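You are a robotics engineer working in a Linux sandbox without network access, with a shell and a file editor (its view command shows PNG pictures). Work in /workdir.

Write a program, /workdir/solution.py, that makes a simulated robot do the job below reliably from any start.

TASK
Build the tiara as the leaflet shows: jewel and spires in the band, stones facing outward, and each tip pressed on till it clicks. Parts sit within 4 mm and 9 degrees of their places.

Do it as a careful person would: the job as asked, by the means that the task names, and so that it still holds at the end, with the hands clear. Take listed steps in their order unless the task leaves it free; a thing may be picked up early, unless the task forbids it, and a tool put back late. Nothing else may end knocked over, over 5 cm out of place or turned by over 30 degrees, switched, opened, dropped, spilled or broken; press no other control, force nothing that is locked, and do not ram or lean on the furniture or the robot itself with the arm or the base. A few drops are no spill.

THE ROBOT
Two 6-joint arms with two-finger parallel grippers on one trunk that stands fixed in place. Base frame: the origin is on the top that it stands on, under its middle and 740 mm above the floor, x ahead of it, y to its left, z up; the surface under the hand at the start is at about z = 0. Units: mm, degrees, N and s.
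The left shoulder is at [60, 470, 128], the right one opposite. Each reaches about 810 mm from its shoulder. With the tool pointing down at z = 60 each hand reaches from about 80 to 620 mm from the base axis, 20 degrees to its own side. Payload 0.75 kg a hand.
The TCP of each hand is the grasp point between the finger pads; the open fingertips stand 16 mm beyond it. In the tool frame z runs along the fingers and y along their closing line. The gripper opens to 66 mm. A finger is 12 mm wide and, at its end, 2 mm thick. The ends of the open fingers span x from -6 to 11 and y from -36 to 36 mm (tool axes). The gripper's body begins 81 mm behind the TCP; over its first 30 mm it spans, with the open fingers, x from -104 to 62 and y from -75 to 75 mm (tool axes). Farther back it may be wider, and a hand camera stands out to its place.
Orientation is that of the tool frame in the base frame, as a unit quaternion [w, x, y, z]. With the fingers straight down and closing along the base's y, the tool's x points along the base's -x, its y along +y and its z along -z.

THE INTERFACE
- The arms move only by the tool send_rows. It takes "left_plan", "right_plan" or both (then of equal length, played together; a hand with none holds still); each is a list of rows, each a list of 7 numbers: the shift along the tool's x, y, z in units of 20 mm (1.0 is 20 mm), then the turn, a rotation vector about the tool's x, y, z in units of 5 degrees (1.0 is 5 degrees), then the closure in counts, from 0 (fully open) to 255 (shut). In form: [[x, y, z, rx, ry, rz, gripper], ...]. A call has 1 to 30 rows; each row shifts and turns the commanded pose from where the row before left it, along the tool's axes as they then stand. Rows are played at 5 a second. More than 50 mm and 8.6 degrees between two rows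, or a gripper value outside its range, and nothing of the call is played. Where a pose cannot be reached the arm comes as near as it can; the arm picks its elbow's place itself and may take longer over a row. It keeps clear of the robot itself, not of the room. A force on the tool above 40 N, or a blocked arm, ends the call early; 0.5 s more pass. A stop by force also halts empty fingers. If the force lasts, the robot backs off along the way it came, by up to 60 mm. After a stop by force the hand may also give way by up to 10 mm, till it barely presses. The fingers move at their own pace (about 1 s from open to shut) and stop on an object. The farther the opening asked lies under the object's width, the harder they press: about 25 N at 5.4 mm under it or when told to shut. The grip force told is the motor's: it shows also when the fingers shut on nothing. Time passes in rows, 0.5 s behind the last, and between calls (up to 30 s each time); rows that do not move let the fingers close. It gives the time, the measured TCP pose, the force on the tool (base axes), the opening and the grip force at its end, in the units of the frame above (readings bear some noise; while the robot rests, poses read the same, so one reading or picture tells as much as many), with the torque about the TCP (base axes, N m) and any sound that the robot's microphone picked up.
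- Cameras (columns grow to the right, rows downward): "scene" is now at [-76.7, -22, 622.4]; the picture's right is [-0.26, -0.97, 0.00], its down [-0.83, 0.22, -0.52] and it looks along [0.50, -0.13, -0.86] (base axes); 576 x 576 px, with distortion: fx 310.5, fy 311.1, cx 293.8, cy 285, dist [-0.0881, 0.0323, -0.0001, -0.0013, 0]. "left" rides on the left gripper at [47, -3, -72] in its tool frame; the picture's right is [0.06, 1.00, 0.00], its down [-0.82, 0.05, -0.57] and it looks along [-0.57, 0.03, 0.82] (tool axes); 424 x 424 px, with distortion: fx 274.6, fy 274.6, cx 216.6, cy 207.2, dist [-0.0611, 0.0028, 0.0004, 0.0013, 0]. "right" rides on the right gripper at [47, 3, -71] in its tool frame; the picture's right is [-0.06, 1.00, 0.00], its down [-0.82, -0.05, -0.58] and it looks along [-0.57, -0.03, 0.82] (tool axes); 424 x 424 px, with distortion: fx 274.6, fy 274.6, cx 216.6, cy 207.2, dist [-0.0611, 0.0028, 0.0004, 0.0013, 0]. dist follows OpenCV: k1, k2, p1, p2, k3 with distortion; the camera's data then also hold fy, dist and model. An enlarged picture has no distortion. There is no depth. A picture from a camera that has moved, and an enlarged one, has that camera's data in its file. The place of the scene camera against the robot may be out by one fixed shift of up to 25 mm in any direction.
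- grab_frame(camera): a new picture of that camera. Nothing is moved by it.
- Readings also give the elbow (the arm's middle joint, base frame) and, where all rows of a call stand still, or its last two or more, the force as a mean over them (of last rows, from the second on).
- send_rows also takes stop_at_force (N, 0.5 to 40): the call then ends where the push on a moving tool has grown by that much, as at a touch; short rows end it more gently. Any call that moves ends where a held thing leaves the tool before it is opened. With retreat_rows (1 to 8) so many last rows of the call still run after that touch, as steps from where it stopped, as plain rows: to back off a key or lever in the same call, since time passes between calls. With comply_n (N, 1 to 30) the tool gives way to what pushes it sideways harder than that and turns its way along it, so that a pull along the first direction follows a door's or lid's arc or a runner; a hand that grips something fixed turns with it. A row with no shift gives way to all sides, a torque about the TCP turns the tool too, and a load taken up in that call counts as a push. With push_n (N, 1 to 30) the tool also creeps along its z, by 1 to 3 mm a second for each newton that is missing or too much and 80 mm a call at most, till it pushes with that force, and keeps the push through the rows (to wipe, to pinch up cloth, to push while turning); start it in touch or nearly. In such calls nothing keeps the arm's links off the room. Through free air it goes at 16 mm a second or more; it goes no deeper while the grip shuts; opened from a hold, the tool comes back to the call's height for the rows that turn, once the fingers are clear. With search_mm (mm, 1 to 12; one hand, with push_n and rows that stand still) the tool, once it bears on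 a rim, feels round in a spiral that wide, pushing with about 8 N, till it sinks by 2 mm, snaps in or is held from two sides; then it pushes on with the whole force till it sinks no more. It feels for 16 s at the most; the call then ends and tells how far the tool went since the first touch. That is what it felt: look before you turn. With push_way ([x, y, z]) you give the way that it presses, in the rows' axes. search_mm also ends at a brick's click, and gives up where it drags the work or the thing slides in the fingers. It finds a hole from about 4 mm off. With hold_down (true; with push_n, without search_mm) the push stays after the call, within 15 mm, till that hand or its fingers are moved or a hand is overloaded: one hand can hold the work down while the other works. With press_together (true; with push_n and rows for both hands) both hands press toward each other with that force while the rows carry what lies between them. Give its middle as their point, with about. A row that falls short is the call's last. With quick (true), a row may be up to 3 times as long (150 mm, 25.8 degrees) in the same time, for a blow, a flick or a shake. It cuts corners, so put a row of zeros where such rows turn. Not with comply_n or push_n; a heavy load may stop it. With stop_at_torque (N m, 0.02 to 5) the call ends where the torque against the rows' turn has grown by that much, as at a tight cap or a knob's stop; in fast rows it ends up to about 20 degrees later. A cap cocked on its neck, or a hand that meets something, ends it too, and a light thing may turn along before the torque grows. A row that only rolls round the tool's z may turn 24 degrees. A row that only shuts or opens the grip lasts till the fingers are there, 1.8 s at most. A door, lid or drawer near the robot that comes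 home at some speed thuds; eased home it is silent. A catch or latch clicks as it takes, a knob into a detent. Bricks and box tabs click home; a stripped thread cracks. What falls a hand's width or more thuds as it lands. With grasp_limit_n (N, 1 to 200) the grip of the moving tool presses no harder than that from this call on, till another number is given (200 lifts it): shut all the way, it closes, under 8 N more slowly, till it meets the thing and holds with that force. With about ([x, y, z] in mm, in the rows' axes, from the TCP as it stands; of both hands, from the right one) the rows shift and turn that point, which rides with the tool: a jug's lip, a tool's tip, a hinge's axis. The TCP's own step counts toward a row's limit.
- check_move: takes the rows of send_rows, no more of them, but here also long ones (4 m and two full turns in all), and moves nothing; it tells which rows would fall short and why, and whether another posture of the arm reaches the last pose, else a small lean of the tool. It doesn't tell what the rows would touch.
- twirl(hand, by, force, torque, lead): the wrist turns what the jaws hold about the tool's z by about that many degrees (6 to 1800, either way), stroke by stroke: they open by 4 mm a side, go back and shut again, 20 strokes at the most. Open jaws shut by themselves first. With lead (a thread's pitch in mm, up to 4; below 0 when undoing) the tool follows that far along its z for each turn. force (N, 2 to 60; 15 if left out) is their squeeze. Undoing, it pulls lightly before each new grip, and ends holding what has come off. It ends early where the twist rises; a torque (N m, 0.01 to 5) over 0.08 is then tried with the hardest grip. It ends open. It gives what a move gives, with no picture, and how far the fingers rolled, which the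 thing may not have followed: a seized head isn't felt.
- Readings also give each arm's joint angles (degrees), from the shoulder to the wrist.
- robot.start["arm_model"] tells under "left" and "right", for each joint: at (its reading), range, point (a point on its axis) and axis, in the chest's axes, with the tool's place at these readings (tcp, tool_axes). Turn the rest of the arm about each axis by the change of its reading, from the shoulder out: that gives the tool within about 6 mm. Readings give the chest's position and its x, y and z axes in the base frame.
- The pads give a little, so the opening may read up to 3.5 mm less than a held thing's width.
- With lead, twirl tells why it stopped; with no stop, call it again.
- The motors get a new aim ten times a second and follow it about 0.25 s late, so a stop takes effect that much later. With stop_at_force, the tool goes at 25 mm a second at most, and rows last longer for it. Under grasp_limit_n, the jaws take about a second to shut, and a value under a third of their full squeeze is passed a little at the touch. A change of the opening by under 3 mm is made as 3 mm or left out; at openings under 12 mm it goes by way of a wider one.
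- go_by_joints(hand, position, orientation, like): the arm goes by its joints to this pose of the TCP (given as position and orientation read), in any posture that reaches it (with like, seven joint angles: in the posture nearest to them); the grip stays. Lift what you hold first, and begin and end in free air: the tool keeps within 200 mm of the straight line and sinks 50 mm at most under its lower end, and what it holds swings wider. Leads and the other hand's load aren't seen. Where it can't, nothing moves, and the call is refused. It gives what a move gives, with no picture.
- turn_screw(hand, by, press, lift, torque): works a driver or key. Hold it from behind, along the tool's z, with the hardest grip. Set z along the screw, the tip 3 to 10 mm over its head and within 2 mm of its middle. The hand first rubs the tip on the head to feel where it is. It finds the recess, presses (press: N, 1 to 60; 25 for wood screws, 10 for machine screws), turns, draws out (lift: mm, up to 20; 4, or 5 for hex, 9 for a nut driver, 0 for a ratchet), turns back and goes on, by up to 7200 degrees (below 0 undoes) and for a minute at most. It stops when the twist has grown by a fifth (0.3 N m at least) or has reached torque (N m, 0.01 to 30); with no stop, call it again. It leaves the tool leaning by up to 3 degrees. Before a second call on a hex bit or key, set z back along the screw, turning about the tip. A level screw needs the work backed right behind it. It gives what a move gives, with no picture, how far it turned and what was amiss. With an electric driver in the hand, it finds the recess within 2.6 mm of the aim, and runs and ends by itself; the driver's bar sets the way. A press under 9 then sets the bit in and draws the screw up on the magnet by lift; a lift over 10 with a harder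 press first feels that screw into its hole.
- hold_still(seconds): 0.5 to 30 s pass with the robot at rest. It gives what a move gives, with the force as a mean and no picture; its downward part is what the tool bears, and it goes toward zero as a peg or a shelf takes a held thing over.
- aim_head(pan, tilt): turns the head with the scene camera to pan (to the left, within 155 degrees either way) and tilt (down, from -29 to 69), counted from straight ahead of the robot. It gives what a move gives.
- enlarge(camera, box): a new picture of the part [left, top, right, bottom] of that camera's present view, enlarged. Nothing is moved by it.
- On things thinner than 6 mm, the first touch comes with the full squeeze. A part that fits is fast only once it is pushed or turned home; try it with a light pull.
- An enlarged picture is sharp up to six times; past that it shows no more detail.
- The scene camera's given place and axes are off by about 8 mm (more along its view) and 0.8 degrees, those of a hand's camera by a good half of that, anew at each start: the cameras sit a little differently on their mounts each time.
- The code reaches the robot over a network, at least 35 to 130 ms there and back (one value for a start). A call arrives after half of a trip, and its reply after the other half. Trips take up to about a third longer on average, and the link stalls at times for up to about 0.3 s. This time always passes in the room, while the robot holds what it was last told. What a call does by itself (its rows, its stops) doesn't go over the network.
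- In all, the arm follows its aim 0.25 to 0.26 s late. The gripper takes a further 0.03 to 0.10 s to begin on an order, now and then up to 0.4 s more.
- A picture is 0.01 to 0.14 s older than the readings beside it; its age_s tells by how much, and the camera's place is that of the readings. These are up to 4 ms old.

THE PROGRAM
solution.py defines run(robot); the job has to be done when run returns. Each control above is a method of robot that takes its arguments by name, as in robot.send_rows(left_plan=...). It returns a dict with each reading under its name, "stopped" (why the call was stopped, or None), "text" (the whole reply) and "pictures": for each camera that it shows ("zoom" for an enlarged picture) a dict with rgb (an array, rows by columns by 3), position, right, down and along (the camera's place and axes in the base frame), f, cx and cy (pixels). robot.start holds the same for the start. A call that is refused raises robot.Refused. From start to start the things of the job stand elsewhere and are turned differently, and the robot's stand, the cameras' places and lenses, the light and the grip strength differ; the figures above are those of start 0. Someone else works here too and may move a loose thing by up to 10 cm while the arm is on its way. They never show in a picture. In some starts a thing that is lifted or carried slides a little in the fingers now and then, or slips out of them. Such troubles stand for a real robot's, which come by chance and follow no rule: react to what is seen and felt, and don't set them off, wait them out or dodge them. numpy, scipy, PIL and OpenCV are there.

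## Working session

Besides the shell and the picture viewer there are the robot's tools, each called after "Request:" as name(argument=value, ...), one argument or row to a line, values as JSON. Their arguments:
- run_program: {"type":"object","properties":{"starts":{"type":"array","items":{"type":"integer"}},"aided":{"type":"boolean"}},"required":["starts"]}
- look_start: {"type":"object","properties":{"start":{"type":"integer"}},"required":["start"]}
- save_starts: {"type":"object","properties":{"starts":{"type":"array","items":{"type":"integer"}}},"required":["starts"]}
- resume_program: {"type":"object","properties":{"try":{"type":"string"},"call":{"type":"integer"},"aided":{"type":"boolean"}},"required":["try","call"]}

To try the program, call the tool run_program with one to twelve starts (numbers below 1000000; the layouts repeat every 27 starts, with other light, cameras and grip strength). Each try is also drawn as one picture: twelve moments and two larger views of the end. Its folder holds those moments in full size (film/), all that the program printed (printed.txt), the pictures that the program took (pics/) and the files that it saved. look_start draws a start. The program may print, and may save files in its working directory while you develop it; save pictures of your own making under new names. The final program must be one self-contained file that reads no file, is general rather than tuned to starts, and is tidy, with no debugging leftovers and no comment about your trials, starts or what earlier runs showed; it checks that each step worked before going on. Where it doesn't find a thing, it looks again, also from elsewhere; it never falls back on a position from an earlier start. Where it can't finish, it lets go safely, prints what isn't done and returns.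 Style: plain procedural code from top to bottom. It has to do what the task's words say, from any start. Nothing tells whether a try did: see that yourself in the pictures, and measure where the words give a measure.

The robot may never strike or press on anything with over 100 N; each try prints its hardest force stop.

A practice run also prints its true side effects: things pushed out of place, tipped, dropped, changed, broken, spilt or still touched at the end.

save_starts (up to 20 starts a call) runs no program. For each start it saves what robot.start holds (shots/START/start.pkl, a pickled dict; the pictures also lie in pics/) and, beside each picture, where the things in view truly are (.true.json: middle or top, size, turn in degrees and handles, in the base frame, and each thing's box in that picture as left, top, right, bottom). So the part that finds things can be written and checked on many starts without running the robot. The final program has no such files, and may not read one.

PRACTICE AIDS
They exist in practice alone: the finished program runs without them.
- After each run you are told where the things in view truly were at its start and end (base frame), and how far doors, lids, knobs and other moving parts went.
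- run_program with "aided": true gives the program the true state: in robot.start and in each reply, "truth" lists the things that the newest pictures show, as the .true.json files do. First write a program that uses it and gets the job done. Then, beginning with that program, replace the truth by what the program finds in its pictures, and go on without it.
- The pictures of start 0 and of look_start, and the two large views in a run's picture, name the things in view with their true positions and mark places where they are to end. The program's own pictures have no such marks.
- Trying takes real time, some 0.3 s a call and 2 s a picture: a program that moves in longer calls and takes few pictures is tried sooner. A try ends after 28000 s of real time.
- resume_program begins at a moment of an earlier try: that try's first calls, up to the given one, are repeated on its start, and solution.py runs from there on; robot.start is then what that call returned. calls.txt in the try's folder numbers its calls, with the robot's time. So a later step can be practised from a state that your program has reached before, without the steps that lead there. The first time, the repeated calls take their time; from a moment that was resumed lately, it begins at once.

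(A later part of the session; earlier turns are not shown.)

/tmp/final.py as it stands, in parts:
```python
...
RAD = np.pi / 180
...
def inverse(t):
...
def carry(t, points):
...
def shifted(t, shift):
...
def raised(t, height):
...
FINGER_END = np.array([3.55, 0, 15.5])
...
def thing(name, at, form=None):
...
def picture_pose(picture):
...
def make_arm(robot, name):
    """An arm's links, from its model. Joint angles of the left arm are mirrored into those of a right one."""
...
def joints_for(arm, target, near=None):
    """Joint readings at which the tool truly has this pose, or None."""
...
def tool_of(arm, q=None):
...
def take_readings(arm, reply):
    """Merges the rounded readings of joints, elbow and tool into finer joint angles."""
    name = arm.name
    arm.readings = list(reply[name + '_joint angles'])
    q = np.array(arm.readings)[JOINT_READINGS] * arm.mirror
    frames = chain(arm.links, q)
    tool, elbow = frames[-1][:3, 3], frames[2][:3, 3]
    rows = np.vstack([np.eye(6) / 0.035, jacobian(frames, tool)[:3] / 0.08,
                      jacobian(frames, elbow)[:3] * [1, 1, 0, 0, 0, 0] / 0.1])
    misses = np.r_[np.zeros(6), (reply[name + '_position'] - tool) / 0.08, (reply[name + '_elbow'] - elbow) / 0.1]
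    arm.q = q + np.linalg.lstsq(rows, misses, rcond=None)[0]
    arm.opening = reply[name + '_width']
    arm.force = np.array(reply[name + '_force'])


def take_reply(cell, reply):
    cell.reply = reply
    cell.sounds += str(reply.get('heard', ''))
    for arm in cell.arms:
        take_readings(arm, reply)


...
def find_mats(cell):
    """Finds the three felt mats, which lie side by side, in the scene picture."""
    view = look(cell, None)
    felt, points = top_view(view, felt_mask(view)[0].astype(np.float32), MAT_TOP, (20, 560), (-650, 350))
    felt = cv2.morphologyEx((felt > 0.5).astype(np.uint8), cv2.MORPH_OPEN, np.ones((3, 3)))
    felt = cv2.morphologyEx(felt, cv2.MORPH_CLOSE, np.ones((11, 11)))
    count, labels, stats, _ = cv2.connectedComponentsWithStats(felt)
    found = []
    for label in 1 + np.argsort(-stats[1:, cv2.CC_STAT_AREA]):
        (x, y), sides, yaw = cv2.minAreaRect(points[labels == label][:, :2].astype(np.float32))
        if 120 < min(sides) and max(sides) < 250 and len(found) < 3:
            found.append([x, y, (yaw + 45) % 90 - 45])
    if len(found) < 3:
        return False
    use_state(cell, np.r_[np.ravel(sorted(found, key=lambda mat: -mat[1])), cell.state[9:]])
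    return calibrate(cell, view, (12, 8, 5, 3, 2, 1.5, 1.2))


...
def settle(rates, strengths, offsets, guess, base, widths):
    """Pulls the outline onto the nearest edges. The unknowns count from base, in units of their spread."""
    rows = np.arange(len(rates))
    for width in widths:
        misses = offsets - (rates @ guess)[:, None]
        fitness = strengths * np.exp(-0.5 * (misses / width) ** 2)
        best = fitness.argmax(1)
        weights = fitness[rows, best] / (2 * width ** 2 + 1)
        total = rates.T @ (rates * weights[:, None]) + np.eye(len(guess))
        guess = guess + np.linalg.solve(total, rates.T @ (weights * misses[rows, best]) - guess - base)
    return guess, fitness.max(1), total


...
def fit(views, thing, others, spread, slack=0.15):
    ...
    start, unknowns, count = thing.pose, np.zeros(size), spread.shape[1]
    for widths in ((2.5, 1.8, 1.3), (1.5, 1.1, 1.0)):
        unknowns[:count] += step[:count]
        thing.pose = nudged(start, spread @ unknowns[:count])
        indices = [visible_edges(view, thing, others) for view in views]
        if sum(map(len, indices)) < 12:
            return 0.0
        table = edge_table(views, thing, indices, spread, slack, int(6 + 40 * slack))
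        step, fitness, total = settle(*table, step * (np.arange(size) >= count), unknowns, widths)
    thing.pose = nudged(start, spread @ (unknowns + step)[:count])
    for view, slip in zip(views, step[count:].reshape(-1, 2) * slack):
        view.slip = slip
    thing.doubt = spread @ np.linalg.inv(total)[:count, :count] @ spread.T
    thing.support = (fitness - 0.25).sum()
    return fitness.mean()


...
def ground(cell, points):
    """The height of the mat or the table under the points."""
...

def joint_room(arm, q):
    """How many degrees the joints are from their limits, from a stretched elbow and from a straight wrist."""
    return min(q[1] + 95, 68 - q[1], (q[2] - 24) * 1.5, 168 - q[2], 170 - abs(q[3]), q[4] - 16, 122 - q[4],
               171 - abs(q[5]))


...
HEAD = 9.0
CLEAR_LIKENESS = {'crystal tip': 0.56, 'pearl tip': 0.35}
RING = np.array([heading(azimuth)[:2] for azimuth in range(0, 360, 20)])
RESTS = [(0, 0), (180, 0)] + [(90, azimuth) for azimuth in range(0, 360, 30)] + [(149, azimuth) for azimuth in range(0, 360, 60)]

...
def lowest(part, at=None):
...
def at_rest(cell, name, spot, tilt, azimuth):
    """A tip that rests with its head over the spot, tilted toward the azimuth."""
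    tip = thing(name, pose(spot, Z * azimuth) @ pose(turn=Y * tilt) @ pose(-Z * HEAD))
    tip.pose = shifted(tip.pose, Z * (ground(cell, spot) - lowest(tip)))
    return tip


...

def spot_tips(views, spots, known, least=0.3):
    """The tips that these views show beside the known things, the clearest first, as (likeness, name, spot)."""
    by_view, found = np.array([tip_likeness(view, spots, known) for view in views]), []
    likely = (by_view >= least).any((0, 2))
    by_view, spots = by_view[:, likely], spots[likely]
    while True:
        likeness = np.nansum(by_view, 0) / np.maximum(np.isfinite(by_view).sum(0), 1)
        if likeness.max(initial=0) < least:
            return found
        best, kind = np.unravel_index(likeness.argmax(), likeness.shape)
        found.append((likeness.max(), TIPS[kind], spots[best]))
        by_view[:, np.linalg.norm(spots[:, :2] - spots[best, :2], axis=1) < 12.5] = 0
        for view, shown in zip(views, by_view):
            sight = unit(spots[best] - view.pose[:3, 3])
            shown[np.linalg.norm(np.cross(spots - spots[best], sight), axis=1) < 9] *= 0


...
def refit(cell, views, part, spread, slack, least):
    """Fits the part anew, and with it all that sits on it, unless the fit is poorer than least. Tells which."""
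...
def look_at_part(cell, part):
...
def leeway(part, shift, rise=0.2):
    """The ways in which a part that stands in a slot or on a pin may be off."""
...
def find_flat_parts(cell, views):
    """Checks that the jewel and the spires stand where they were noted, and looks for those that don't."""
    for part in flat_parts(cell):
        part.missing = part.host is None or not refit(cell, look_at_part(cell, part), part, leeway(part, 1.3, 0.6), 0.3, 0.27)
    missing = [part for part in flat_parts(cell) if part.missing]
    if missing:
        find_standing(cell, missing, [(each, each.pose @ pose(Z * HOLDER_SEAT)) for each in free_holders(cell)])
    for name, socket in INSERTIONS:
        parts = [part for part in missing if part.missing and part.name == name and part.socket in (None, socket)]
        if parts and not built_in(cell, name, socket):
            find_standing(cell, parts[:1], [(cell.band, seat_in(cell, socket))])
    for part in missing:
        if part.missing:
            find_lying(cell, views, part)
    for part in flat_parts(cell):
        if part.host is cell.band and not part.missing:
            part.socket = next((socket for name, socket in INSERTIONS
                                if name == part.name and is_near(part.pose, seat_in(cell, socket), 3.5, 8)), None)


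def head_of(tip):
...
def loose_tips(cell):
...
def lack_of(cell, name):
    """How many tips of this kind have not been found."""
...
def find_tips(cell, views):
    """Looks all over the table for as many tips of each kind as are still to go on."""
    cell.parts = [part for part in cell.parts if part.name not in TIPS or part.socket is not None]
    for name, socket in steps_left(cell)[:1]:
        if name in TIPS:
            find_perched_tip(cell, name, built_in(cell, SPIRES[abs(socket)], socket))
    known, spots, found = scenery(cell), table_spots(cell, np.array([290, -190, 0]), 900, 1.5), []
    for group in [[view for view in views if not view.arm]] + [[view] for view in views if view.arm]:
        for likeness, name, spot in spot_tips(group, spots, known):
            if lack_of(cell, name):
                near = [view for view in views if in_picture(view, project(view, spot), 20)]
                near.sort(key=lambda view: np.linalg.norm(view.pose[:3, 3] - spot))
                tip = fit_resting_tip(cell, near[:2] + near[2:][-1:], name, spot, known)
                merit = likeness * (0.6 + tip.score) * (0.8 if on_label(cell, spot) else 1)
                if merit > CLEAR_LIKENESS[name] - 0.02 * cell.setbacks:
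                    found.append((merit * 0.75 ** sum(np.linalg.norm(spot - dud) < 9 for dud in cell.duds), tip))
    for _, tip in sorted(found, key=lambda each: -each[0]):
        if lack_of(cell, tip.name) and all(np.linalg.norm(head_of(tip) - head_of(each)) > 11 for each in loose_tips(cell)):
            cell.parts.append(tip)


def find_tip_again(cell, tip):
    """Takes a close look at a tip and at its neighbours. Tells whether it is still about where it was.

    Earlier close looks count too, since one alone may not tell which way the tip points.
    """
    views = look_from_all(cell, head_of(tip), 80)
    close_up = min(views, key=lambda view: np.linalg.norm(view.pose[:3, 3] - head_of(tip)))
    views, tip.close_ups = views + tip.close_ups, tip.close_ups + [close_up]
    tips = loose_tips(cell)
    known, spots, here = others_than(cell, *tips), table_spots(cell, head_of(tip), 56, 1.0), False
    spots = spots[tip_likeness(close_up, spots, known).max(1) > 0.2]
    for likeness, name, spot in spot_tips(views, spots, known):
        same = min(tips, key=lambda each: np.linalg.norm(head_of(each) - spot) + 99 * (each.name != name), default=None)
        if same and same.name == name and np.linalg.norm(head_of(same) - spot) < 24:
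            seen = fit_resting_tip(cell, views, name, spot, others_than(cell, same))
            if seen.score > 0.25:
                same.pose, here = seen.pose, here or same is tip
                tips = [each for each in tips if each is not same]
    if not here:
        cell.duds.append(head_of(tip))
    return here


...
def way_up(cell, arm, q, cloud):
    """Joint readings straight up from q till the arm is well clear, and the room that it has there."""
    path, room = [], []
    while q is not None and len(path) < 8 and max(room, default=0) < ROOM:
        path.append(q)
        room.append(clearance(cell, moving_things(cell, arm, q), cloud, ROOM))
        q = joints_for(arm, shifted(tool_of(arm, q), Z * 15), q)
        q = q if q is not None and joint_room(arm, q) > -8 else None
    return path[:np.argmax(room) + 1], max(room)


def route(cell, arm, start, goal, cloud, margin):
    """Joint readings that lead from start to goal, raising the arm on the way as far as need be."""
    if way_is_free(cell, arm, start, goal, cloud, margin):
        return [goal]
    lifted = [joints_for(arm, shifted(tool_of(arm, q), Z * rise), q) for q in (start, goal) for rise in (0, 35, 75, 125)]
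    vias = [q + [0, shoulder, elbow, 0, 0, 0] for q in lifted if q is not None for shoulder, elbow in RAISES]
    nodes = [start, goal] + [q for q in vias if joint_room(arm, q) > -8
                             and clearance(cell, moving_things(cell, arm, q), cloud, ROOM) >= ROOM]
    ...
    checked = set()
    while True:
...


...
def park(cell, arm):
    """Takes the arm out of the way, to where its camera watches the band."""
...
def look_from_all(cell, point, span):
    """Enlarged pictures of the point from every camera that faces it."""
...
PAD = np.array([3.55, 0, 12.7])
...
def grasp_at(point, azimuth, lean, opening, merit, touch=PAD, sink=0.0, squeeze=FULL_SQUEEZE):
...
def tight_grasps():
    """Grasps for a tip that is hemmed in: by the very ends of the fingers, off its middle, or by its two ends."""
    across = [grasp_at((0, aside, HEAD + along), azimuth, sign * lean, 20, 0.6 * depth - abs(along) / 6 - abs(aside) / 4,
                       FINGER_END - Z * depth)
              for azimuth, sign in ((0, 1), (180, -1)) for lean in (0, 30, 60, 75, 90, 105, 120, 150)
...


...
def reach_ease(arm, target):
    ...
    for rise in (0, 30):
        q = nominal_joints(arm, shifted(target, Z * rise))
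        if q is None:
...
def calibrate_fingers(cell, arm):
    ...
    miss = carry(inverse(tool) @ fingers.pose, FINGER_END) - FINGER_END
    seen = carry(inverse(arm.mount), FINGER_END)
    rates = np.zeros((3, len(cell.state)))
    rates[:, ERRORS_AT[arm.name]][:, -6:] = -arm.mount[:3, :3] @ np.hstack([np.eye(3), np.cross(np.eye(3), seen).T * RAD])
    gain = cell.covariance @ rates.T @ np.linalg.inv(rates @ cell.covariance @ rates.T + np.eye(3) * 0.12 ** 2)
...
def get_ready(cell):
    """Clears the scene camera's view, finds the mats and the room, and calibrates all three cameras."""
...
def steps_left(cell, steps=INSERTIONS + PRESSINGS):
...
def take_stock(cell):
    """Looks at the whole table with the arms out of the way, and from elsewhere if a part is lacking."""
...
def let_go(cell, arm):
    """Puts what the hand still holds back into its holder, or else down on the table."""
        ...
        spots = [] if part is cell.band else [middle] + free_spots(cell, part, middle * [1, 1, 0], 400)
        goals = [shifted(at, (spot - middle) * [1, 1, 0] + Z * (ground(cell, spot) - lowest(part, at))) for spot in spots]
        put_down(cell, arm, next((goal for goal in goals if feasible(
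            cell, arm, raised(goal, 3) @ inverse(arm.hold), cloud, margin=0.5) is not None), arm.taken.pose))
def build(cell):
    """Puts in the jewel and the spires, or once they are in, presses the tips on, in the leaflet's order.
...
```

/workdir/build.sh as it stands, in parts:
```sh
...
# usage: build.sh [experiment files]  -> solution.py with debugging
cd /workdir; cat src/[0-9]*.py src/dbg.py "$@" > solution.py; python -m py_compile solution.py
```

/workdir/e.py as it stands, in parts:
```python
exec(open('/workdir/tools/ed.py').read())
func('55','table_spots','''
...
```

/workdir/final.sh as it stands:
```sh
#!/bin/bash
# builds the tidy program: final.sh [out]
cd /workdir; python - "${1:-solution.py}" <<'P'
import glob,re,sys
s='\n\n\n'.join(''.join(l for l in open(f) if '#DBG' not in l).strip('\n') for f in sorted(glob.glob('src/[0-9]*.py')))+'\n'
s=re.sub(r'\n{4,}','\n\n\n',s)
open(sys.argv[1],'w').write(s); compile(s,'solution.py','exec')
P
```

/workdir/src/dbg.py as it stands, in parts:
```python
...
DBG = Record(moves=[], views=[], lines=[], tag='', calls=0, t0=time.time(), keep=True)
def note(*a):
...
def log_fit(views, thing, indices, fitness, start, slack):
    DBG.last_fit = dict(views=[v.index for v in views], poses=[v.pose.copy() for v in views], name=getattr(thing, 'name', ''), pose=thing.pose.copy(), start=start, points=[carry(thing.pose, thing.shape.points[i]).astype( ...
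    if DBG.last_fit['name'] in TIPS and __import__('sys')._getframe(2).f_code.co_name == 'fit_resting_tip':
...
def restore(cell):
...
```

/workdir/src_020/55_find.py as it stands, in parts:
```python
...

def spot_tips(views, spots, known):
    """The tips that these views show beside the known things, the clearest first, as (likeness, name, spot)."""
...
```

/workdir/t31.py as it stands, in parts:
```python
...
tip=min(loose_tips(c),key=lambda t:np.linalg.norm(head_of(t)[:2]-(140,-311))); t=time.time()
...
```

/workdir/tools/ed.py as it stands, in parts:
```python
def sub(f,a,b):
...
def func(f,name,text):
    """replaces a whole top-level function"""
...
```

```bash
cd /workdir; export OMP_NUM_THREADS=1; python - <<'E'
exec(open('tools/ed.py').read())
import re,glob
sub('55',"RESTS = [(0, 0), (180, 0)] + [(90, azimuth) for azimuth in range(0, 360, 30)] + [(149, azimuth) for azimuth in range(0, 360, 60)]",
"RESTS = [(tilt, azimuth) for tilt, step in ((0, 360), (180, 360), (90, 30), (149, 60))\n         for azimuth in range(0, 360, step)]")
sub('55',"        part.missing = part.host is None or not refit(cell, look_at_part(cell, part), part, leeway(part, 1.3, 0.6), 0.3, 0.27)",
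"        part.missing = part.host is None or \\\n            not refit(cell, look_at_part(cell, part), part, leeway(part, 1.3, 0.6), 0.3, 0.27)")
sub('55',"        if lack_of(cell, tip.name) and all(np.linalg.norm(head_of(tip) - head_of(each)) > 11 for each in loose_tips(cell)):",
"        apart = all(np.linalg.norm(head_of(tip) - head_of(each)) > 11 for each in loose_tips(cell))\n        if apart and lack_of(cell, tip.name):")
sub('60',"    lifted = [joints_for(arm, shifted(tool_of(arm, q), Z * rise), q) for","    lifted = [joints_for(arm, raised(tool_of(arm, q), rise), q) for")
sub('60',"shifted(tool_of(arm, q), Z * 15)","raised(tool_of(arm, q), 15)")
sub('65',"shifted(target, Z * rise)","raised(target, rise)")
sub('55',"shifted(tip.pose, Z * (ground(cell, spot) - lowest(tip)))","raised(tip.pose, ground(cell, spot) - lowest(tip))")
sub('65',"""    across = [grasp_at((0, aside, HEAD + along), azimuth, sign * lean, 20, 0.6 * depth - abs(along) / 6 - abs(aside) / 4,
                       FINGER_END - Z * depth)""","""    across = [grasp_at((0, aside, HEAD + along), azimuth, sign * lean, 20,
                       0.6 * depth - abs(along) / 6 - abs(aside) / 4, FINGER_END - Z * depth)""")
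sub('70',"""    seen = carry(inverse(arm.mount), FINGER_END)
""","""    lever = np.cross(np.eye(3), carry(inverse(arm.mount), FINGER_END)).T * RAD
""")
sub('70',"np.hstack([np.eye(3), np.cross(np.eye(3), seen).T * RAD])","np.hstack([np.eye(3), lever])")
sub('90',"""        goals = [shifted(at, (spot - middle) * [1, 1, 0] + Z * (ground(cell, spot) - lowest(part, at))) for spot in spots]
""","""        goals = [raised(shifted(at, (spot - middle) * [1, 1, 0]), ground(cell, spot) - lowest(part, at))
                 for spot in spots]
""")
sub('30',"count, labels, stats, _ = cv2.connectedComponentsWithStats(felt)","_, labels, stats, _ = cv2.connectedComponentsWithStats(felt)")
for f in glob.glob('src/[0-9]*.py'):
    s=open(f).read(); open(f,'w').write(s.replace('joint_room(arm, q)','joint_room(q)'))
sub('55',"def spot_tips(views, spots, known, least=0.3):","def spot_tips(views, spots, known):")
sub('55',"(by_view >= least)","(by_view >= FAINT_LIKENESS)")
sub('55',"likeness.max(initial=0) < least","likeness.max(initial=0) < FAINT_LIKENESS")
sub('55',"CLEAR_LIKENESS = {","FAINT_LIKENESS = 0.3\nCLEAR_LIKENESS = {")
sub('55',"""    for likeness, name, spot in spot_tips(views, spots, known):
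        same = min(tips, key=lambda each: np.linalg.norm(head_of(each) - spot) + 99 * (each.name != name), default=None)
        note('again %.2f' % likeness, name,""","""    for _, name, spot in spot_tips(views, spots, known):
        same = min(tips, key=lambda each: np.linalg.norm(head_of(each) - spot) + 99 * (each.name != name), default=None)
        note('again %.2f' % _, name,""")
sub('40',"@ spread.T\n","@ spread.T  #DBG\n")
sub('10',"    arm.force = np.array(reply[name + '_force'])","    arm.force = np.array(reply[name + '_force'])  #DBG")
sub('10',"    cell.reply = reply\n","    cell.reply = reply  #DBG\n")
sub('40',"        step, fitness, total = settle(","        step, fitness = settle(")
sub('40',"    return guess, fitness.max(1), total","    return guess, fitness.max(1)")
sub('40',"    thing.doubt = spread @ np.linalg.inv(total)[:count, :count] @ spread.T  #DBG\n","")
sub('src/dbg.py',", doubt=np.sqrt(np.diag(thing.doubt))","")
func('90','run','''
def withdraw(cell, arm):
    """Puts down what the hand holds and takes the arm out of the way."""
    for _ in range(3):
        try:
            let_go(cell, arm)
            park(cell, arm)
            return
        except (Trouble, cell.robot.Refused) as trouble:
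            print('Setback: %s.' % trouble)
    print('The %s hand could not be taken clear.' % arm.name)


def run(robot):
    cell = Record(robot=robot, scene_given=picture_pose(robot.start['pictures']['scene']), band=None, site=None,
                  parts=[], walls=[], duds=[], sounds='', setbacks=0)
    cell.left, cell.right = cell.arms = [make_arm(robot, 'left'), make_arm(robot, 'right')]
    restore(cell)  #DBG
    for _ in range(30):
        try:
            if cell.band is None:
                get_ready(cell)
            for arm in cell.arms:
                let_go(cell, arm)
            take_stock(cell)
            if not steps_left(cell) or cell.setbacks >= 8:
                break
            build(cell)
        except (Trouble, robot.Refused) as trouble:
            note('TROUBLE', trouble)  #DBG
            if cell.band: look_from_all(cell, carry(tool_of(cell.last), PAD), 90)  #DBG
            print('Setback: %s.' % trouble)
            cell.setbacks += 1
            if cell.setbacks > 11:
                break
    if cell.band is not None:
        for arm in cell.arms:
            withdraw(cell, arm)
    left = ['%s at socket %s' % step for step in steps_left(cell)]
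    print('Not done: %s.' % ', '.join(left) if left else 'The tiara is built.')
''')
E
./final.sh /tmp/final.py; python tools/lint.py /tmp/final.py; python t31.py | tail -4 | cut -c1-150; ./build.sh; rm -rf src_026; cp -r src src_026
```

```text
2205 lines
attrs never read set()
undefined set()
runs/025_start52 1457
   True ['rests 17 pearl tip [(0, -92, 98, 0.58), (5, -76, 83, 0.59), (158, -68, 46, 0.37), (150, -66, 42, 0.33), (89, 53, 41, 0.37)]'] ['0.58 pearl t
   True ['rests 18 pearl tip [(0, -68, 128, 0.55), (1, -69, 105, 0.56), (78, -38, 27, 0.33), (89, 48, 23, 0.3), (90, -35, 22, 0.29)]'] ['0.53 pearl ti
0.2597079277038574 2.551578938868669 19 [20, 15] [np.float64(27.395110449059686), np.float64(45.73832562065343), np.float64(32.910525761358485)]
```

Request:
run_program(
  starts=[75,62,64,83,76,54,58,59,67,71],
)

```text
start 75: the program ran to its end; ended at 5629 s after 6606 calls; force stops 0; side effects: none; picture: runs/026_start75/film.png
truly, at the start (base frame, mm): tiara band middle [426.0, -160.0, 17.0], turned -89.0 degrees; front jewel middle [165.0, 87.0, 29.0], turned -93.0 degrees; shortest spire middle [163.0, -7.0, 33.0], turned -93.0 degrees; short spire middle [231.0, -10.0, 38.0], turned -93.0 degrees; medium spire middle [236.0, 84.0, 42.0], turned -93.0 degrees; tall spire middle [304.0, 80.0, 47.0], turned -93.0 degrees; tallest spire middle [172.0, 134.0, 53.0], turned -93.0 degrees; tall spire middle [306.0, 127.0, 47.0], turned -93.0 degrees; medium spire middle [234.0, 37.0, 42.0], turned -93.0 degrees; short spire middle [166.0, 40.0, 38.0], turned -93.0 degrees; shortest spire middle [238.0, 131.0, 33.0], turned -93.0 degrees; crystal tip middle [282.0, -478.0, 7.0], turned 48.0 degrees; pearl tip middle [321.0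, -485.0, 7.0], turned -172.0 degrees; crystal tip middle [186.0, -236.0, 7.0], turned -173.0 degrees; pearl tip middle [287.0, -376.0, 16.0], turned -167.0 degrees; crystal tip middle [177.0, -158.0, 7.0], turned -28.0 degrees
truly, at the end (base frame, mm): tiara band middle [273.0, -171.0, 17.0], turned -55.0 degrees; front jewel middle [169.0, 128.0, 29.0], turned 88.0 degrees; shortest spire middle [239.0, -107.0, 36.0], turned -143.0 degrees; short spire middle [221.0, -128.0, 40.0], turned -121.0 degrees; medium spire middle [243.0, -225.0, 45.0], turned -32.0 degrees; tall spire middle [223.0, -206.0, 50.0], turned -54.0 degrees; tallest spire middle [153.0, -84.0, 43.0], turned -79.0 degrees; tall spire middle [211.0, -153.0, 50.0], turned -99.0 degrees; medium spire middle [268.0, -235.0, 45.0], turned -11.0 degrees; short spire middle [296.0, -235.0, 40.0], turned 11.0 degrees; shortest spire middle [321.0, -225.0, 36.0], turned 33.0 degrees; crystal tip middle [282.0, -478.0, 7.0], turned 48.0 degrees; pearl tip middle [321.0, -485.0, 7.0], turned -172.0 degrees; crystal tip middle [186.0, -236.0, 7.0], turned -173.0 degrees; pearl tip middle [287.0, -376.0, 16.0], turned -166.0 degrees; crystal tip middle [176.0, -158.0, 7.0], turned -118.0 degrees
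Setback: the front jewel does not sit in its socket.
Setback: no front jewel is within reach.
Setback: no front jewel is within reach.
Setback: the fingers did not get round the medium spire.
Setback: no front jewel is within reach.
Setback: no front jewel is within reach.
Setback: no front jewel is within reach.
Setback: no front jewel is within reach.
Setback: no front jewel is within reach.
Setback: no front jewel is within reach.
Setback: no front jewel is within reach.
Setback: the tall spire does not go into its slot.
Setback: no front jewel is within reach.
Setback: no front jewel is within reach.
Setback: no front jewel is within reach.
Setback: the tall spire does not sit in its socket.
Setback: no front jewel is within reach.
Setback: no front jewel is within reach.
Setback: no front jewel is within reach.
Setback: no front jewel is within reach.
Setback: no front jewel is within reach.
Setback: the tall spire does not sit in its socket.
Not done: front jewel at socket front, tall spire at socket 1, tall spire at socket -1, medium spire at socket -2, crystal tip at socket 0, crystal tip at socket 2, crystal tip at socket -2, crystal tip at socket 4, crystal tip at socket -4, pearl tip at socket 1, pearl tip at socket -1, pearl tip at socket 3, pearl tip at socket -3.

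start 62: the program ran to its end; ended at 1488 s after 1188 calls; force stops 0; side effects: none; picture: runs/026_start62/film.png
truly, at the start (base frame, mm): tiara band middle [175.0, -79.0, 17.0], turned 90.0 degrees; front jewel middle [220.0, 140.0, 29.0], turned -92.0 degrees; shortest spire middle [219.0, 46.0, 33.0], turned -92.0 degrees; short spire middle [287.0, 43.0, 38.0], turned -92.0 degrees; medium spire middle [291.0, 137.0, 42.0], turned -92.0 degrees; tall spire middle [359.0, 134.0, 47.0], turned -92.0 degrees; tallest spire middle [227.0, 186.0, 53.0], turned -92.0 degrees; tall spire middle [361.0, 181.0, 47.0], turned -92.0 degrees; medium spire middle [289.0, 90.0, 42.0], turned -92.0 degrees; short spire middle [221.0, 92.0, 38.0], turned -92.0 degrees; shortest spire middle [293.0, 184.0, 33.0], turned -92.0 degrees; crystal tip middle [278.0, -342.0, 15.0], turned -66.0 degrees; pearl tip middle [393.0, -314.0, 8.0], turned -19.0 degrees; crystal tip middle [255.0, -444.0, 7.0], turned 41.0 degrees; pearl tip middle [407.0, -231.0, 8.0], turned -104.0 degrees; crystal tip middle [355.0, -393.0, 15.0], turned 29.0 degrees
truly, at the end (base frame, mm): tiara band middle [218.0, -103.0, 17.0], turned -60.0 degrees; front jewel middle [155.0, -138.0, 32.0], turned -60.0 degrees; shortest spire middle [261.0, -161.0, 36.0], turned 27.0 degrees; short spire middle [169.0, -55.0, 40.0], turned -126.0 degrees; medium spire middle [158.0, -79.0, 45.0], turned -104.0 degrees; tall spire middle [183.0, -154.0, 50.0], turned -38.0 degrees; tallest spire middle [165.0, -132.0, 56.0], turned -60.0 degrees; tall spire middle [156.0, -107.0, 50.0], turned -82.0 degrees; medium spire middle [207.0, -166.0, 45.0], turned -16.0 degrees;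 short spire middle [235.0, -169.0, 40.0], turned 5.0 degrees; shortest spire middle [190.0, -36.0, 36.0], turned -149.0 degrees; crystal tip middle [165.0, -132.0, 102.0], turned -170.0 degrees; pearl tip middle [156.0, -107.0, 89.0], turned 144.0 degrees; crystal tip middle [261.0, -161.0, 62.0], turned -74.0 degrees; pearl tip middle [183.0, -154.0, 89.0], turned 93.0 degrees; crystal tip middle [190.0, -36.0, 62.0], turned -27.0 degrees
The tiara is built.

start 64: the program ran to its end; ended at 1468 s after 1228 calls; force stops 0; side effects: none; picture: runs/026_start64/film.png
truly, at the start (base frame, mm): tiara band middle [250.0, -120.0, 17.0], turned 166.0 degrees; front jewel middle [153.0, 131.0, 29.0], turned -92.0 degrees; shortest spire middle [153.0, 37.0, 33.0], turned -92.0 degrees; short spire middle [221.0, 34.0, 38.0], turned -92.0 degrees; medium spire middle [225.0, 128.0, 42.0], turned -92.0 degrees; tall spire middle [293.0, 125.0, 47.0], turned -92.0 degrees; tallest spire middle [160.0, 178.0, 53.0], turned -92.0 degrees; tall spire middle [294.0, 172.0, 47.0], turned -92.0 degrees; medium spire middle [223.0, 81.0, 42.0], turned -92.0 degrees; short spire middle [155.0, 84.0, 38.0], turned -92.0 degrees; shortest spire middle [227.0, 175.0, 33.0], turned -92.0 degrees; crystal tip middle [162.0, -352.0, 15.0], turned 36.0 degrees; pearl tip middle [137.0, -317.0, 8.0], turned 140.0 degrees; crystal tip middle [393.0, -123.0, 7.0], turned -75.0 degrees; pearl tip middle [381.0, -435.0, 8.0], turned 135.0 degrees; crystal tip middle [347.0, -379.0, 15.0], turned 35.0 degrees
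truly, at the end (base frame, mm): tiara band middle [262.0, -105.0, 17.0], turned -75.0 degrees; front jewel middle [191.0, -124.0, 32.0], turned -75.0 degrees; shortest spire middle [288.0, -172.0, 36.0], turned 12.0 degrees; short spire middle [261.0, -173.0, 40.0], turned -9.0 degrees; medium spire middle [209.0, -67.0, 45.0], turned -118.0 degrees; tall spire middle [214.0, -146.0, 50.0], turned -54.0 degrees; tallest spire middle [202.0, -121.0, 56.0], turned -75.0 degrees; tall spire middle [201.0, -94.0, 50.0], turned -98.0 degrees; medium spire middle [235.0, -164.0, 45.0], turned -31.0 degrees; short spire middle [228.0, -47.0, 40.0], turned -141.0 degrees; shortest spire middle [251.0, -34.0, 36.0], turned -163.0 degrees; crystal tip middle [235.0, -164.0, 80.0], turned -16.0 degrees; pearl tip middle [201.0, -94.0, 89.0], turned 170.0 degrees; crystal tip middle [288.0, -172.0, 62.0], turned -83.0 degrees; pearl tip middle [228.0, -47.0, 70.0], turned 160.0 degrees; crystal tip middle [202.0, -121.0, 102.0], turned 156.0 degrees
The tiara is built.

start 83: the program ran to its end; ended at 1974 s after 2239 calls; force stops 0; side effects: none; picture: runs/026_start83/film.png
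truly, at the start (base frame, mm): tiara band middle [179.0, -107.0, 18.0], turned -102.0 degrees; front jewel middle [167.0, 140.0, 29.0], turned -95.0 degrees; shortest spire middle [163.0, 46.0, 33.0], turned -95.0 degrees; short spire middle [230.0, 40.0, 38.0], turned -95.0 degrees; medium spire middle [238.0, 134.0, 42.0], turned -95.0 degrees; tall spire middle [306.0, 128.0, 47.0], turned -95.0 degrees; tallest spire middle [176.0, 187.0, 53.0], turned -95.0 degrees; tall spire middle [310.0, 175.0, 47.0], turned -95.0 degrees; medium spire middle [234.0, 87.0, 42.0], turned -95.0 degrees; short spire middle [167.0, 93.0, 38.0], turned -95.0 degrees; shortest spire middle [242.0, 181.0, 33.0], turned -95.0 degrees; crystal tip middle [232.0, -308.0, 15.0], turned 70.0 degrees; pearl tip middle [215.0, -427.0, 8.0], turned 85.0 degrees; crystal tip middle [141.0, -320.0, 7.0], turned -105.0 degrees; pearl tip middle [415.0, -356.0, 7.0], turned 67.0 degrees; crystal tip middle [263.0, -421.0, 7.0], turned -99.0 degrees
truly, at the end (base frame, mm): tiara band middle [251.0, -101.0, 17.0], turned -75.0 degrees; front jewel middle [180.0, -120.0, 32.0], turned -75.0 degrees; shortest spire middle [277.0, -168.0, 36.0], turned 13.0 degrees; short spire middle [216.0, -43.0, 40.0], turned -141.0 degrees; medium spire middle [198.0, -64.0, 45.0], turned -119.0 degrees; tall spire middle [203.0, -142.0, 50.0], turned -53.0 degrees; tallest spire middle [191.0, -117.0, 56.0], turned -75.0 degrees; tall spire middle [189.0, -90.0, 50.0], turned -98.0 degrees; medium spire middle [223.0, -160.0, 45.0], turned -30.0 degrees; short spire middle [249.0, -170.0, 40.0], turned -9.0 degrees; shortest spire middle [240.0, -30.0, 36.0], turned -163.0 degrees; crystal tip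 middle [198.0, -64.0, 80.0], turned -40.0 degrees; pearl tip middle [249.0, -170.0, 70.0], turned 84.0 degrees; crystal tip middle [277.0, -169.0, 62.0], turned -102.0 degrees; pearl tip middle [189.0, -90.0, 89.0], turned 74.0 degrees; crystal tip middle [191.0, -117.0, 102.0], turned 105.0 degrees
Setback: a crystal tip lies where it cannot be gripped.
Setback: a crystal tip lies where it cannot be gripped.
Setback: a crystal tip lies where it cannot be gripped.
Setback: a crystal tip lies where it cannot be gripped.
Setback: a crystal tip lies where it cannot be gripped.
Setback: a crystal tip lies where it cannot be gripped.
Setback: a crystal tip lies where it cannot be gripped.
Setback: a crystal tip lies where it cannot be gripped.
Not done: crystal tip at socket -4.

start 76: the program ran to its end; ended at 1620 s after 1234 calls; force stops 0; side effects: none; picture: runs/026_start76/film.png
truly, at the start (base frame, mm): tiara band middle [250.0, -130.0, 17.0], turned -18.0 degrees; front jewel middle [195.0, 136.0, 29.0], turned -91.0 degrees; shortest spire middle [197.0, 42.0, 33.0], turned -91.0 degrees; short spire middle [265.0, 40.0, 38.0], turned -91.0 degrees; medium spire middle [266.0, 134.0, 42.0], turned -91.0 degrees; tall spire middle [334.0, 133.0, 47.0], turned -91.0 degrees; tallest spire middle [201.0, 183.0, 53.0], turned -91.0 degrees; tall spire middle [335.0, 180.0, 47.0], turned -91.0 degrees; medium spire middle [265.0, 87.0, 42.0], turned -91.0 degrees; short spire middle [198.0, 89.0, 38.0], turned -91.0 degrees; shortest spire middle [267.0, 181.0, 33.0], turned -91.0 degrees; crystal tip middle [258.0, -412.0, 7.0], turned 77.0 degrees; pearl tip middle [357.0, -438.0, 7.0], turned -171.0 degrees; crystal tip middle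 [421.0, -251.0, 7.0], turned -177.0 degrees; pearl tip middle [373.0, -439.0, 8.0], turned -128.0 degrees; crystal tip middle [294.0, -418.0, 7.0], turned -72.0 degrees
truly, at the end (base frame, mm): tiara band middle [264.0, -107.0, 17.0], turned -75.0 degrees; front jewel middle [193.0, -125.0, 32.0], turned -76.0 degrees; shortest spire middle [290.0, -174.0, 36.0], turned 13.0 degrees; short spire middle [229.0, -48.0, 40.0], turned -141.0 degrees; medium spire middle [211.0, -69.0, 45.0], turned -119.0 degrees; tall spire middle [216.0, -147.0, 50.0], turned -53.0 degrees; tallest spire middle [205.0, -122.0, 56.0], turned -75.0 degrees; tall spire middle [203.0, -95.0, 50.0], turned -97.0 degrees; medium spire middle [237.0, -165.0, 45.0], turned -31.0 degrees; short spire middle [263.0, -175.0, 40.0], turned -9.0 degrees; shortest spire middle [253.0, -35.0, 36.0], turned -164.0 degrees; crystal tip middle [237.0, -165.0, 80.0], turned 34.0 degrees; pearl tip middle [229.0, -48.0, 70.0], turned 151.0 degrees; crystal tip middle [205.0, -122.0, 102.0], turned -146.0 degrees; pearl tip middle [263.0, -175.0, 70.0], turned -114.0 degrees; crystal tip middle [211.0, -69.0, 80.0], turned -132.0 degrees
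The tiara is built.

start 54: the program ran to its end; ended at 1431 s after 1203 calls; force stops 0; side effects: none; picture: runs/026_start54/film.png
truly, at the start (base frame, mm): tiara band middle [391.0, -130.0, 17.0], turned -169.0 degrees; front jewel middle [256.0, 131.0, 29.0], turned -92.0 degrees; shortest spire middle [256.0, 37.0, 33.0], turned -92.0 degrees; short spire middle [324.0, 35.0, 38.0], turned -92.0 degrees; medium spire middle [328.0, 129.0, 42.0], turned -92.0 degrees; tall spire middle [396.0, 127.0, 47.0], turned -92.0 degrees; tallest spire middle [263.0, 178.0, 53.0], turned -92.0 degrees; tall spire middle [397.0, 174.0, 47.0], turned -92.0 degrees; medium spire middle [326.0, 82.0, 42.0], turned -92.0 degrees; short spire middle [258.0, 84.0, 38.0], turned -92.0 degrees; shortest spire middle [329.0, 176.0, 33.0], turned -92.0 degrees; crystal tip middle [352.0, -433.0, 7.0], turned 142.0 degrees; pearl tip middle [292.0, -349.0, 16.0], turned -56.0 degrees; crystal tip middle [350.0, -342.0, 15.0], turned -50.0 degrees; pearl tip middle [359.0, -396.0, 16.0], turned -62.0 degrees; crystal tip middle [195.0, -177.0, 15.0], turned -123.0 degrees
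truly, at the end (base frame, mm): tiara band middle [263.0, -105.0, 17.0], turned -59.0 degrees; front jewel middle [200.0, -143.0, 32.0], turned -59.0 degrees; shortest spire middle [306.0, -162.0, 36.0], turned 29.0 degrees; short spire middle [213.0, -59.0, 40.0], turned -125.0 degrees; medium spire middle [202.0, -83.0, 45.0], turned -103.0 degrees; tall spire middle [228.0, -157.0, 50.0], turned -37.0 degrees; tallest spire middle [210.0, -136.0, 56.0], turned -58.0 degrees; tall spire middle [201.0, -110.0, 50.0], turned -81.0 degrees; medium spire middle [253.0, -169.0, 45.0], turned -15.0 degrees; short spire middle [281.0, -171.0, 40.0], turned 6.0 degrees; shortest spire middle [233.0, -39.0, 36.0], turned -147.0 degrees; crystal tip middle [233.0, -39.0, 62.0], turned -15.0 degrees; pearl tip middle [229.0, -157.0, 89.0], turned -56.0 degrees; crystal tip middle [306.0, -162.0, 62.0], turned 5.0 degrees; pearl tip middle [280.0, -171.0, 70.0], turned -48.0 degrees; crystal tip middle [210.0, -136.0, 102.0], turned -174.0 degrees
The tiara is built.

start 58: the program ran to its end; ended at 1395 s after 1212 calls; force stops 0; side effects: none; picture: runs/026_start58/film.png
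truly, at the start (base frame, mm): tiara band middle [231.0, -140.0, 17.0], turned 171.0 degrees; front jewel middle [195.0, 145.0, 29.0], turned -95.0 degrees; shortest spire middle [190.0, 51.0, 33.0], turned -95.0 degrees; short spire middle [258.0, 45.0, 38.0], turned -95.0 degrees; medium spire middle [266.0, 139.0, 42.0], turned -95.0 degrees; tall spire middle [334.0, 133.0, 47.0], turned -95.0 degrees; tallest spire middle [204.0, 191.0, 53.0], turned -95.0 degrees; tall spire middle [338.0, 179.0, 47.0], turned -95.0 degrees; medium spire middle [262.0, 92.0, 42.0], turned -95.0 degrees; short spire middle [194.0, 98.0, 38.0], turned -95.0 degrees; shortest spire middle [270.0, 185.0, 33.0], turned -95.0 degrees; crystal tip middle [428.0, -205.0, 7.0], turned -36.0 degrees; pearl tip middle [390.0, -221.0, 8.0], turned -160.0 degrees; crystal tip middle [289.0, -416.0, 7.0], turned 164.0 degrees; pearl tip middle [431.0, -26.0, 8.0], turned 30.0 degrees; crystal tip middle [118.0, -109.0, 7.0], turned -126.0 degrees
truly, at the end (base frame, mm): tiara band middle [238.0, -107.0, 17.0], turned -76.0 degrees; front jewel middle [167.0, -124.0, 32.0], turned -77.0 degrees; shortest spire middle [263.0, -175.0, 36.0], turned 12.0 degrees; short spire middle [235.0, -175.0, 40.0], turned -9.0 degrees; medium spire middle [186.0, -68.0, 45.0], turned -120.0 degrees; tall spire middle [190.0, -146.0, 50.0], turned -55.0 degrees; tallest spire middle [178.0, -121.0, 56.0], turned -76.0 degrees; tall spire middle [177.0, -94.0, 50.0], turned -98.0 degrees; medium spire middle [210.0, -165.0, 45.0], turned -31.0 degrees; short spire middle [205.0, -47.0, 40.0], turned -142.0 degrees; shortest spire middle [229.0, -35.0, 36.0], turned -165.0 degrees; crystal tip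 middle [229.0, -35.0, 62.0], turned -47.0 degrees; pearl tip middle [235.0, -175.0, 70.0], turned -156.0 degrees; crystal tip middle [210.0, -165.0, 80.0], turned 8.0 degrees; pearl tip middle [205.0, -47.0, 70.0], turned -180.0 degrees; crystal tip middle [178.0, -121.0, 102.0], turned -166.0 degrees
Setback: the short spire is not where it was.
The tiara is built.

start 59: the program ran to its end; ended at 1580 s after 1305 calls; force stops 0; side effects: none; picture: runs/026_start59/film.png
truly, at the start (base frame, mm): tiara band middle [216.0, -119.0, 17.0], turned -70.0 degrees; front jewel middle [170.0, 131.0, 29.0], turned -91.0 degrees; shortest spire middle [172.0, 37.0, 33.0], turned -91.0 degrees; short spire middle [240.0, 37.0, 38.0], turned -91.0 degrees; medium spire middle [241.0, 131.0, 42.0], turned -91.0 degrees; tall spire middle [309.0, 130.0, 47.0], turned -91.0 degrees; tallest spire middle [175.0, 178.0, 53.0], turned -91.0 degrees; tall spire middle [309.0, 177.0, 47.0], turned -91.0 degrees; medium spire middle [240.0, 84.0, 42.0], turned -91.0 degrees; short spire middle [172.0, 84.0, 38.0], turned -91.0 degrees; shortest spire middle [241.0, 178.0, 33.0], turned -91.0 degrees; crystal tip middle [213.0, -422.0, 7.0], turned -169.0 degrees; pearl tip middle [220.0, -289.0, 16.0], turned 143.0 degrees; crystal tip middle [397.0, -137.0, 7.0], turned 17.0 degrees; pearl tip middle [161.0, -376.0, 7.0], turned -77.0 degrees; crystal tip middle [410.0, -121.0, 7.0], turned 78.0 degrees
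truly, at the end (base frame, mm): tiara band middle [262.0, -108.0, 17.0], turned -76.0 degrees; front jewel middle [191.0, -126.0, 32.0], turned -76.0 degrees; shortest spire middle [287.0, -176.0, 36.0], turned 10.0 degrees; short spire middle [228.0, -49.0, 40.0], turned -142.0 degrees; medium spire middle [210.0, -69.0, 45.0], turned -120.0 degrees; tall spire middle [215.0, -148.0, 50.0], turned -54.0 degrees; tallest spire middle [203.0, -123.0, 56.0], turned -76.0 degrees; tall spire middle [201.0, -96.0, 50.0], turned -98.0 degrees; medium spire middle [235.0, -167.0, 45.0], turned -31.0 degrees; short spire middle [260.0, -176.0, 40.0], turned -10.0 degrees; shortest spire middle [253.0, -36.0, 36.0], turned -165.0 degrees; crystal tip middle [287.0, -176.0, 62.0], turned -67.0 degrees; pearl tip middle [228.0, -49.0, 70.0], turned 24.0 degrees; crystal tip middle [235.0, -167.0, 80.0], turned -172.0 degrees; pearl tip middle [260.0, -176.0, 70.0], turned -46.0 degrees; crystal tip middle [253.0, -36.0, 62.0], turned -83.0 degrees
Setback: the pearl tip is not where it was.
The tiara is built.

start 67: the program ran to its end; ended at 3254 s after 3071 calls; force stops 0; side effects: none; picture: runs/026_start67/film.png
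truly, at the start (base frame, mm): tiara band middle [396.0, -187.0, 17.0], turned -6.0 degrees; front jewel middle [279.0, 74.0, 29.0], turned -89.0 degrees; shortest spire middle [284.0, -20.0, 33.0], turned -89.0 degrees; short spire middle [352.0, -19.0, 38.0], turned -89.0 degrees; medium spire middle [350.0, 75.0, 42.0], turned -89.0 degrees; tall spire middle [418.0, 76.0, 47.0], turned -89.0 degrees; tallest spire middle [283.0, 121.0, 53.0], turned -89.0 degrees; tall spire middle [417.0, 123.0, 47.0], turned -89.0 degrees; medium spire middle [351.0, 28.0, 42.0], turned -89.0 degrees; short spire middle [283.0, 27.0, 38.0], turned -89.0 degrees; shortest spire middle [349.0, 122.0, 33.0], turned -89.0 degrees; crystal tip middle [328.0, -503.0, 9.0], turned -75.0 degrees; pearl tip middle [361.0, -490.0, 8.0], turned -25.0 degrees; crystal tip middle [219.0, -476.0, 7.0], turned 6.0 degrees; pearl tip middle [367.0, -441.0, 16.0], turned 128.0 degrees; crystal tip middle [261.0, -152.0, 15.0], turned 40.0 degrees
truly, at the end (base frame, mm): tiara band middle [291.0, -156.0, 17.0], turned -61.0 degrees; front jewel middle [226.0, -192.0, 32.0], turned -61.0 degrees; shortest spire middle [263.0, -89.0, 36.0], turned -149.0 degrees; short spire middle [243.0, -107.0, 40.0], turned -127.0 degrees; medium spire middle [230.0, -132.0, 45.0], turned -105.0 degrees; tall spire middle [255.0, -207.0, 50.0], turned -38.0 degrees; tallest spire middle [237.0, -186.0, 56.0], turned -61.0 degrees; tall spire middle [228.0, -160.0, 50.0], turned -83.0 degrees; medium spire middle [279.0, -220.0, 45.0], turned -18.0 degrees; short spire middle [305.0, -223.0, 40.0], turned 5.0 degrees; shortest spire middle [332.0, -215.0, 36.0], turned 27.0 degrees; crystal tip middle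 [330.0, -300.0, 9.0], turned -136.0 degrees; pearl tip middle [306.0, -223.0, 70.0], turned 50.0 degrees; crystal tip middle [332.0, -215.0, 62.0], turned -102.0 degrees; pearl tip middle [255.0, -207.0, 89.0], turned 157.0 degrees; crystal tip middle [237.0, -186.0, 102.0], turned -73.0 degrees
Setback: no way was found to put a crystal tip on.
Setback: no way was found to put a crystal tip on.
Setback: no way was found to put a crystal tip on.
Setback: no way was found to put a crystal tip on.
Setback: no way was found to put a crystal tip on.
Setback: no way was found to put a crystal tip on.
Setback: no way was found to put a crystal tip on.
Not done: crystal tip at socket -4.

start 71: the program ran to its end; ended at 1492 s after 1282 calls; force stops 0; side effects: none; picture: runs/026_start71/film.png
truly, at the start (base frame, mm): tiara band middle [319.0, -165.0, 17.0], turned -90.0 degrees; front jewel middle [286.0, 74.0, 29.0], turned -91.0 degrees; shortest spire middle [287.0, -20.0, 33.0], turned -91.0 degrees; short spire middle [355.0, -21.0, 38.0], turned -91.0 degrees; medium spire middle [357.0, 73.0, 42.0], turned -91.0 degrees; tall spire middle [425.0, 71.0, 47.0], turned -91.0 degrees; tallest spire middle [292.0, 121.0, 53.0], turned -91.0 degrees; tall spire middle [426.0, 118.0, 47.0], turned -91.0 degrees; medium spire middle [356.0, 26.0, 42.0], turned -91.0 degrees; short spire middle [288.0, 27.0, 38.0], turned -91.0 degrees; shortest spire middle [358.0, 120.0, 33.0], turned -91.0 degrees; crystal tip middle [427.0, -273.0, 9.0], turned 66.0 degrees; pearl tip middle [199.0, -480.0, 8.0], turned 107.0 degrees; crystal tip middle [439.0, -492.0, 7.0], turned -146.0 degrees; pearl tip middle [397.0, -444.0, 16.0], turned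 67.0 degrees; crystal tip middle [474.0, -168.0, 7.0], turned 45.0 degrees
truly, at the end (base frame, mm): tiara band middle [287.0, -158.0, 17.0], turned -60.0 degrees; front jewel middle [224.0, -195.0, 32.0], turned -60.0 degrees; shortest spire middle [258.0, -92.0, 36.0], turned -148.0 degrees; short spire middle [238.0, -111.0, 40.0], turned -127.0 degrees; medium spire middle [277.0, -222.0, 45.0], turned -16.0 degrees; tall spire middle [252.0, -210.0, 50.0], turned -38.0 degrees; tallest spire middle [231.0, -191.0, 56.0], turned -60.0 degrees; tall spire middle [225.0, -163.0, 50.0], turned -81.0 degrees; medium spire middle [226.0, -136.0, 45.0], turned -103.0 degrees; short spire middle [304.0, -225.0, 40.0], turned 6.0 degrees; shortest spire middle [330.0, -216.0, 36.0], turned 28.0 degrees; crystal tip middle [277.0, -222.0, 80.0], turned 127.0 degrees; pearl tip middle [238.0, -111.0, 70.0], turned 121.0 degrees; crystal tip middle [228.0, -193.0, 102.0], turned 15.0 degrees; pearl tip middle [225.0, -163.0, 89.0], turned -37.0 degrees; crystal tip middle [258.0, -92.0, 62.0], turned -29.0 degrees
Setback: the fingers did not get round the tallest spire.
The tiara is built.
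```

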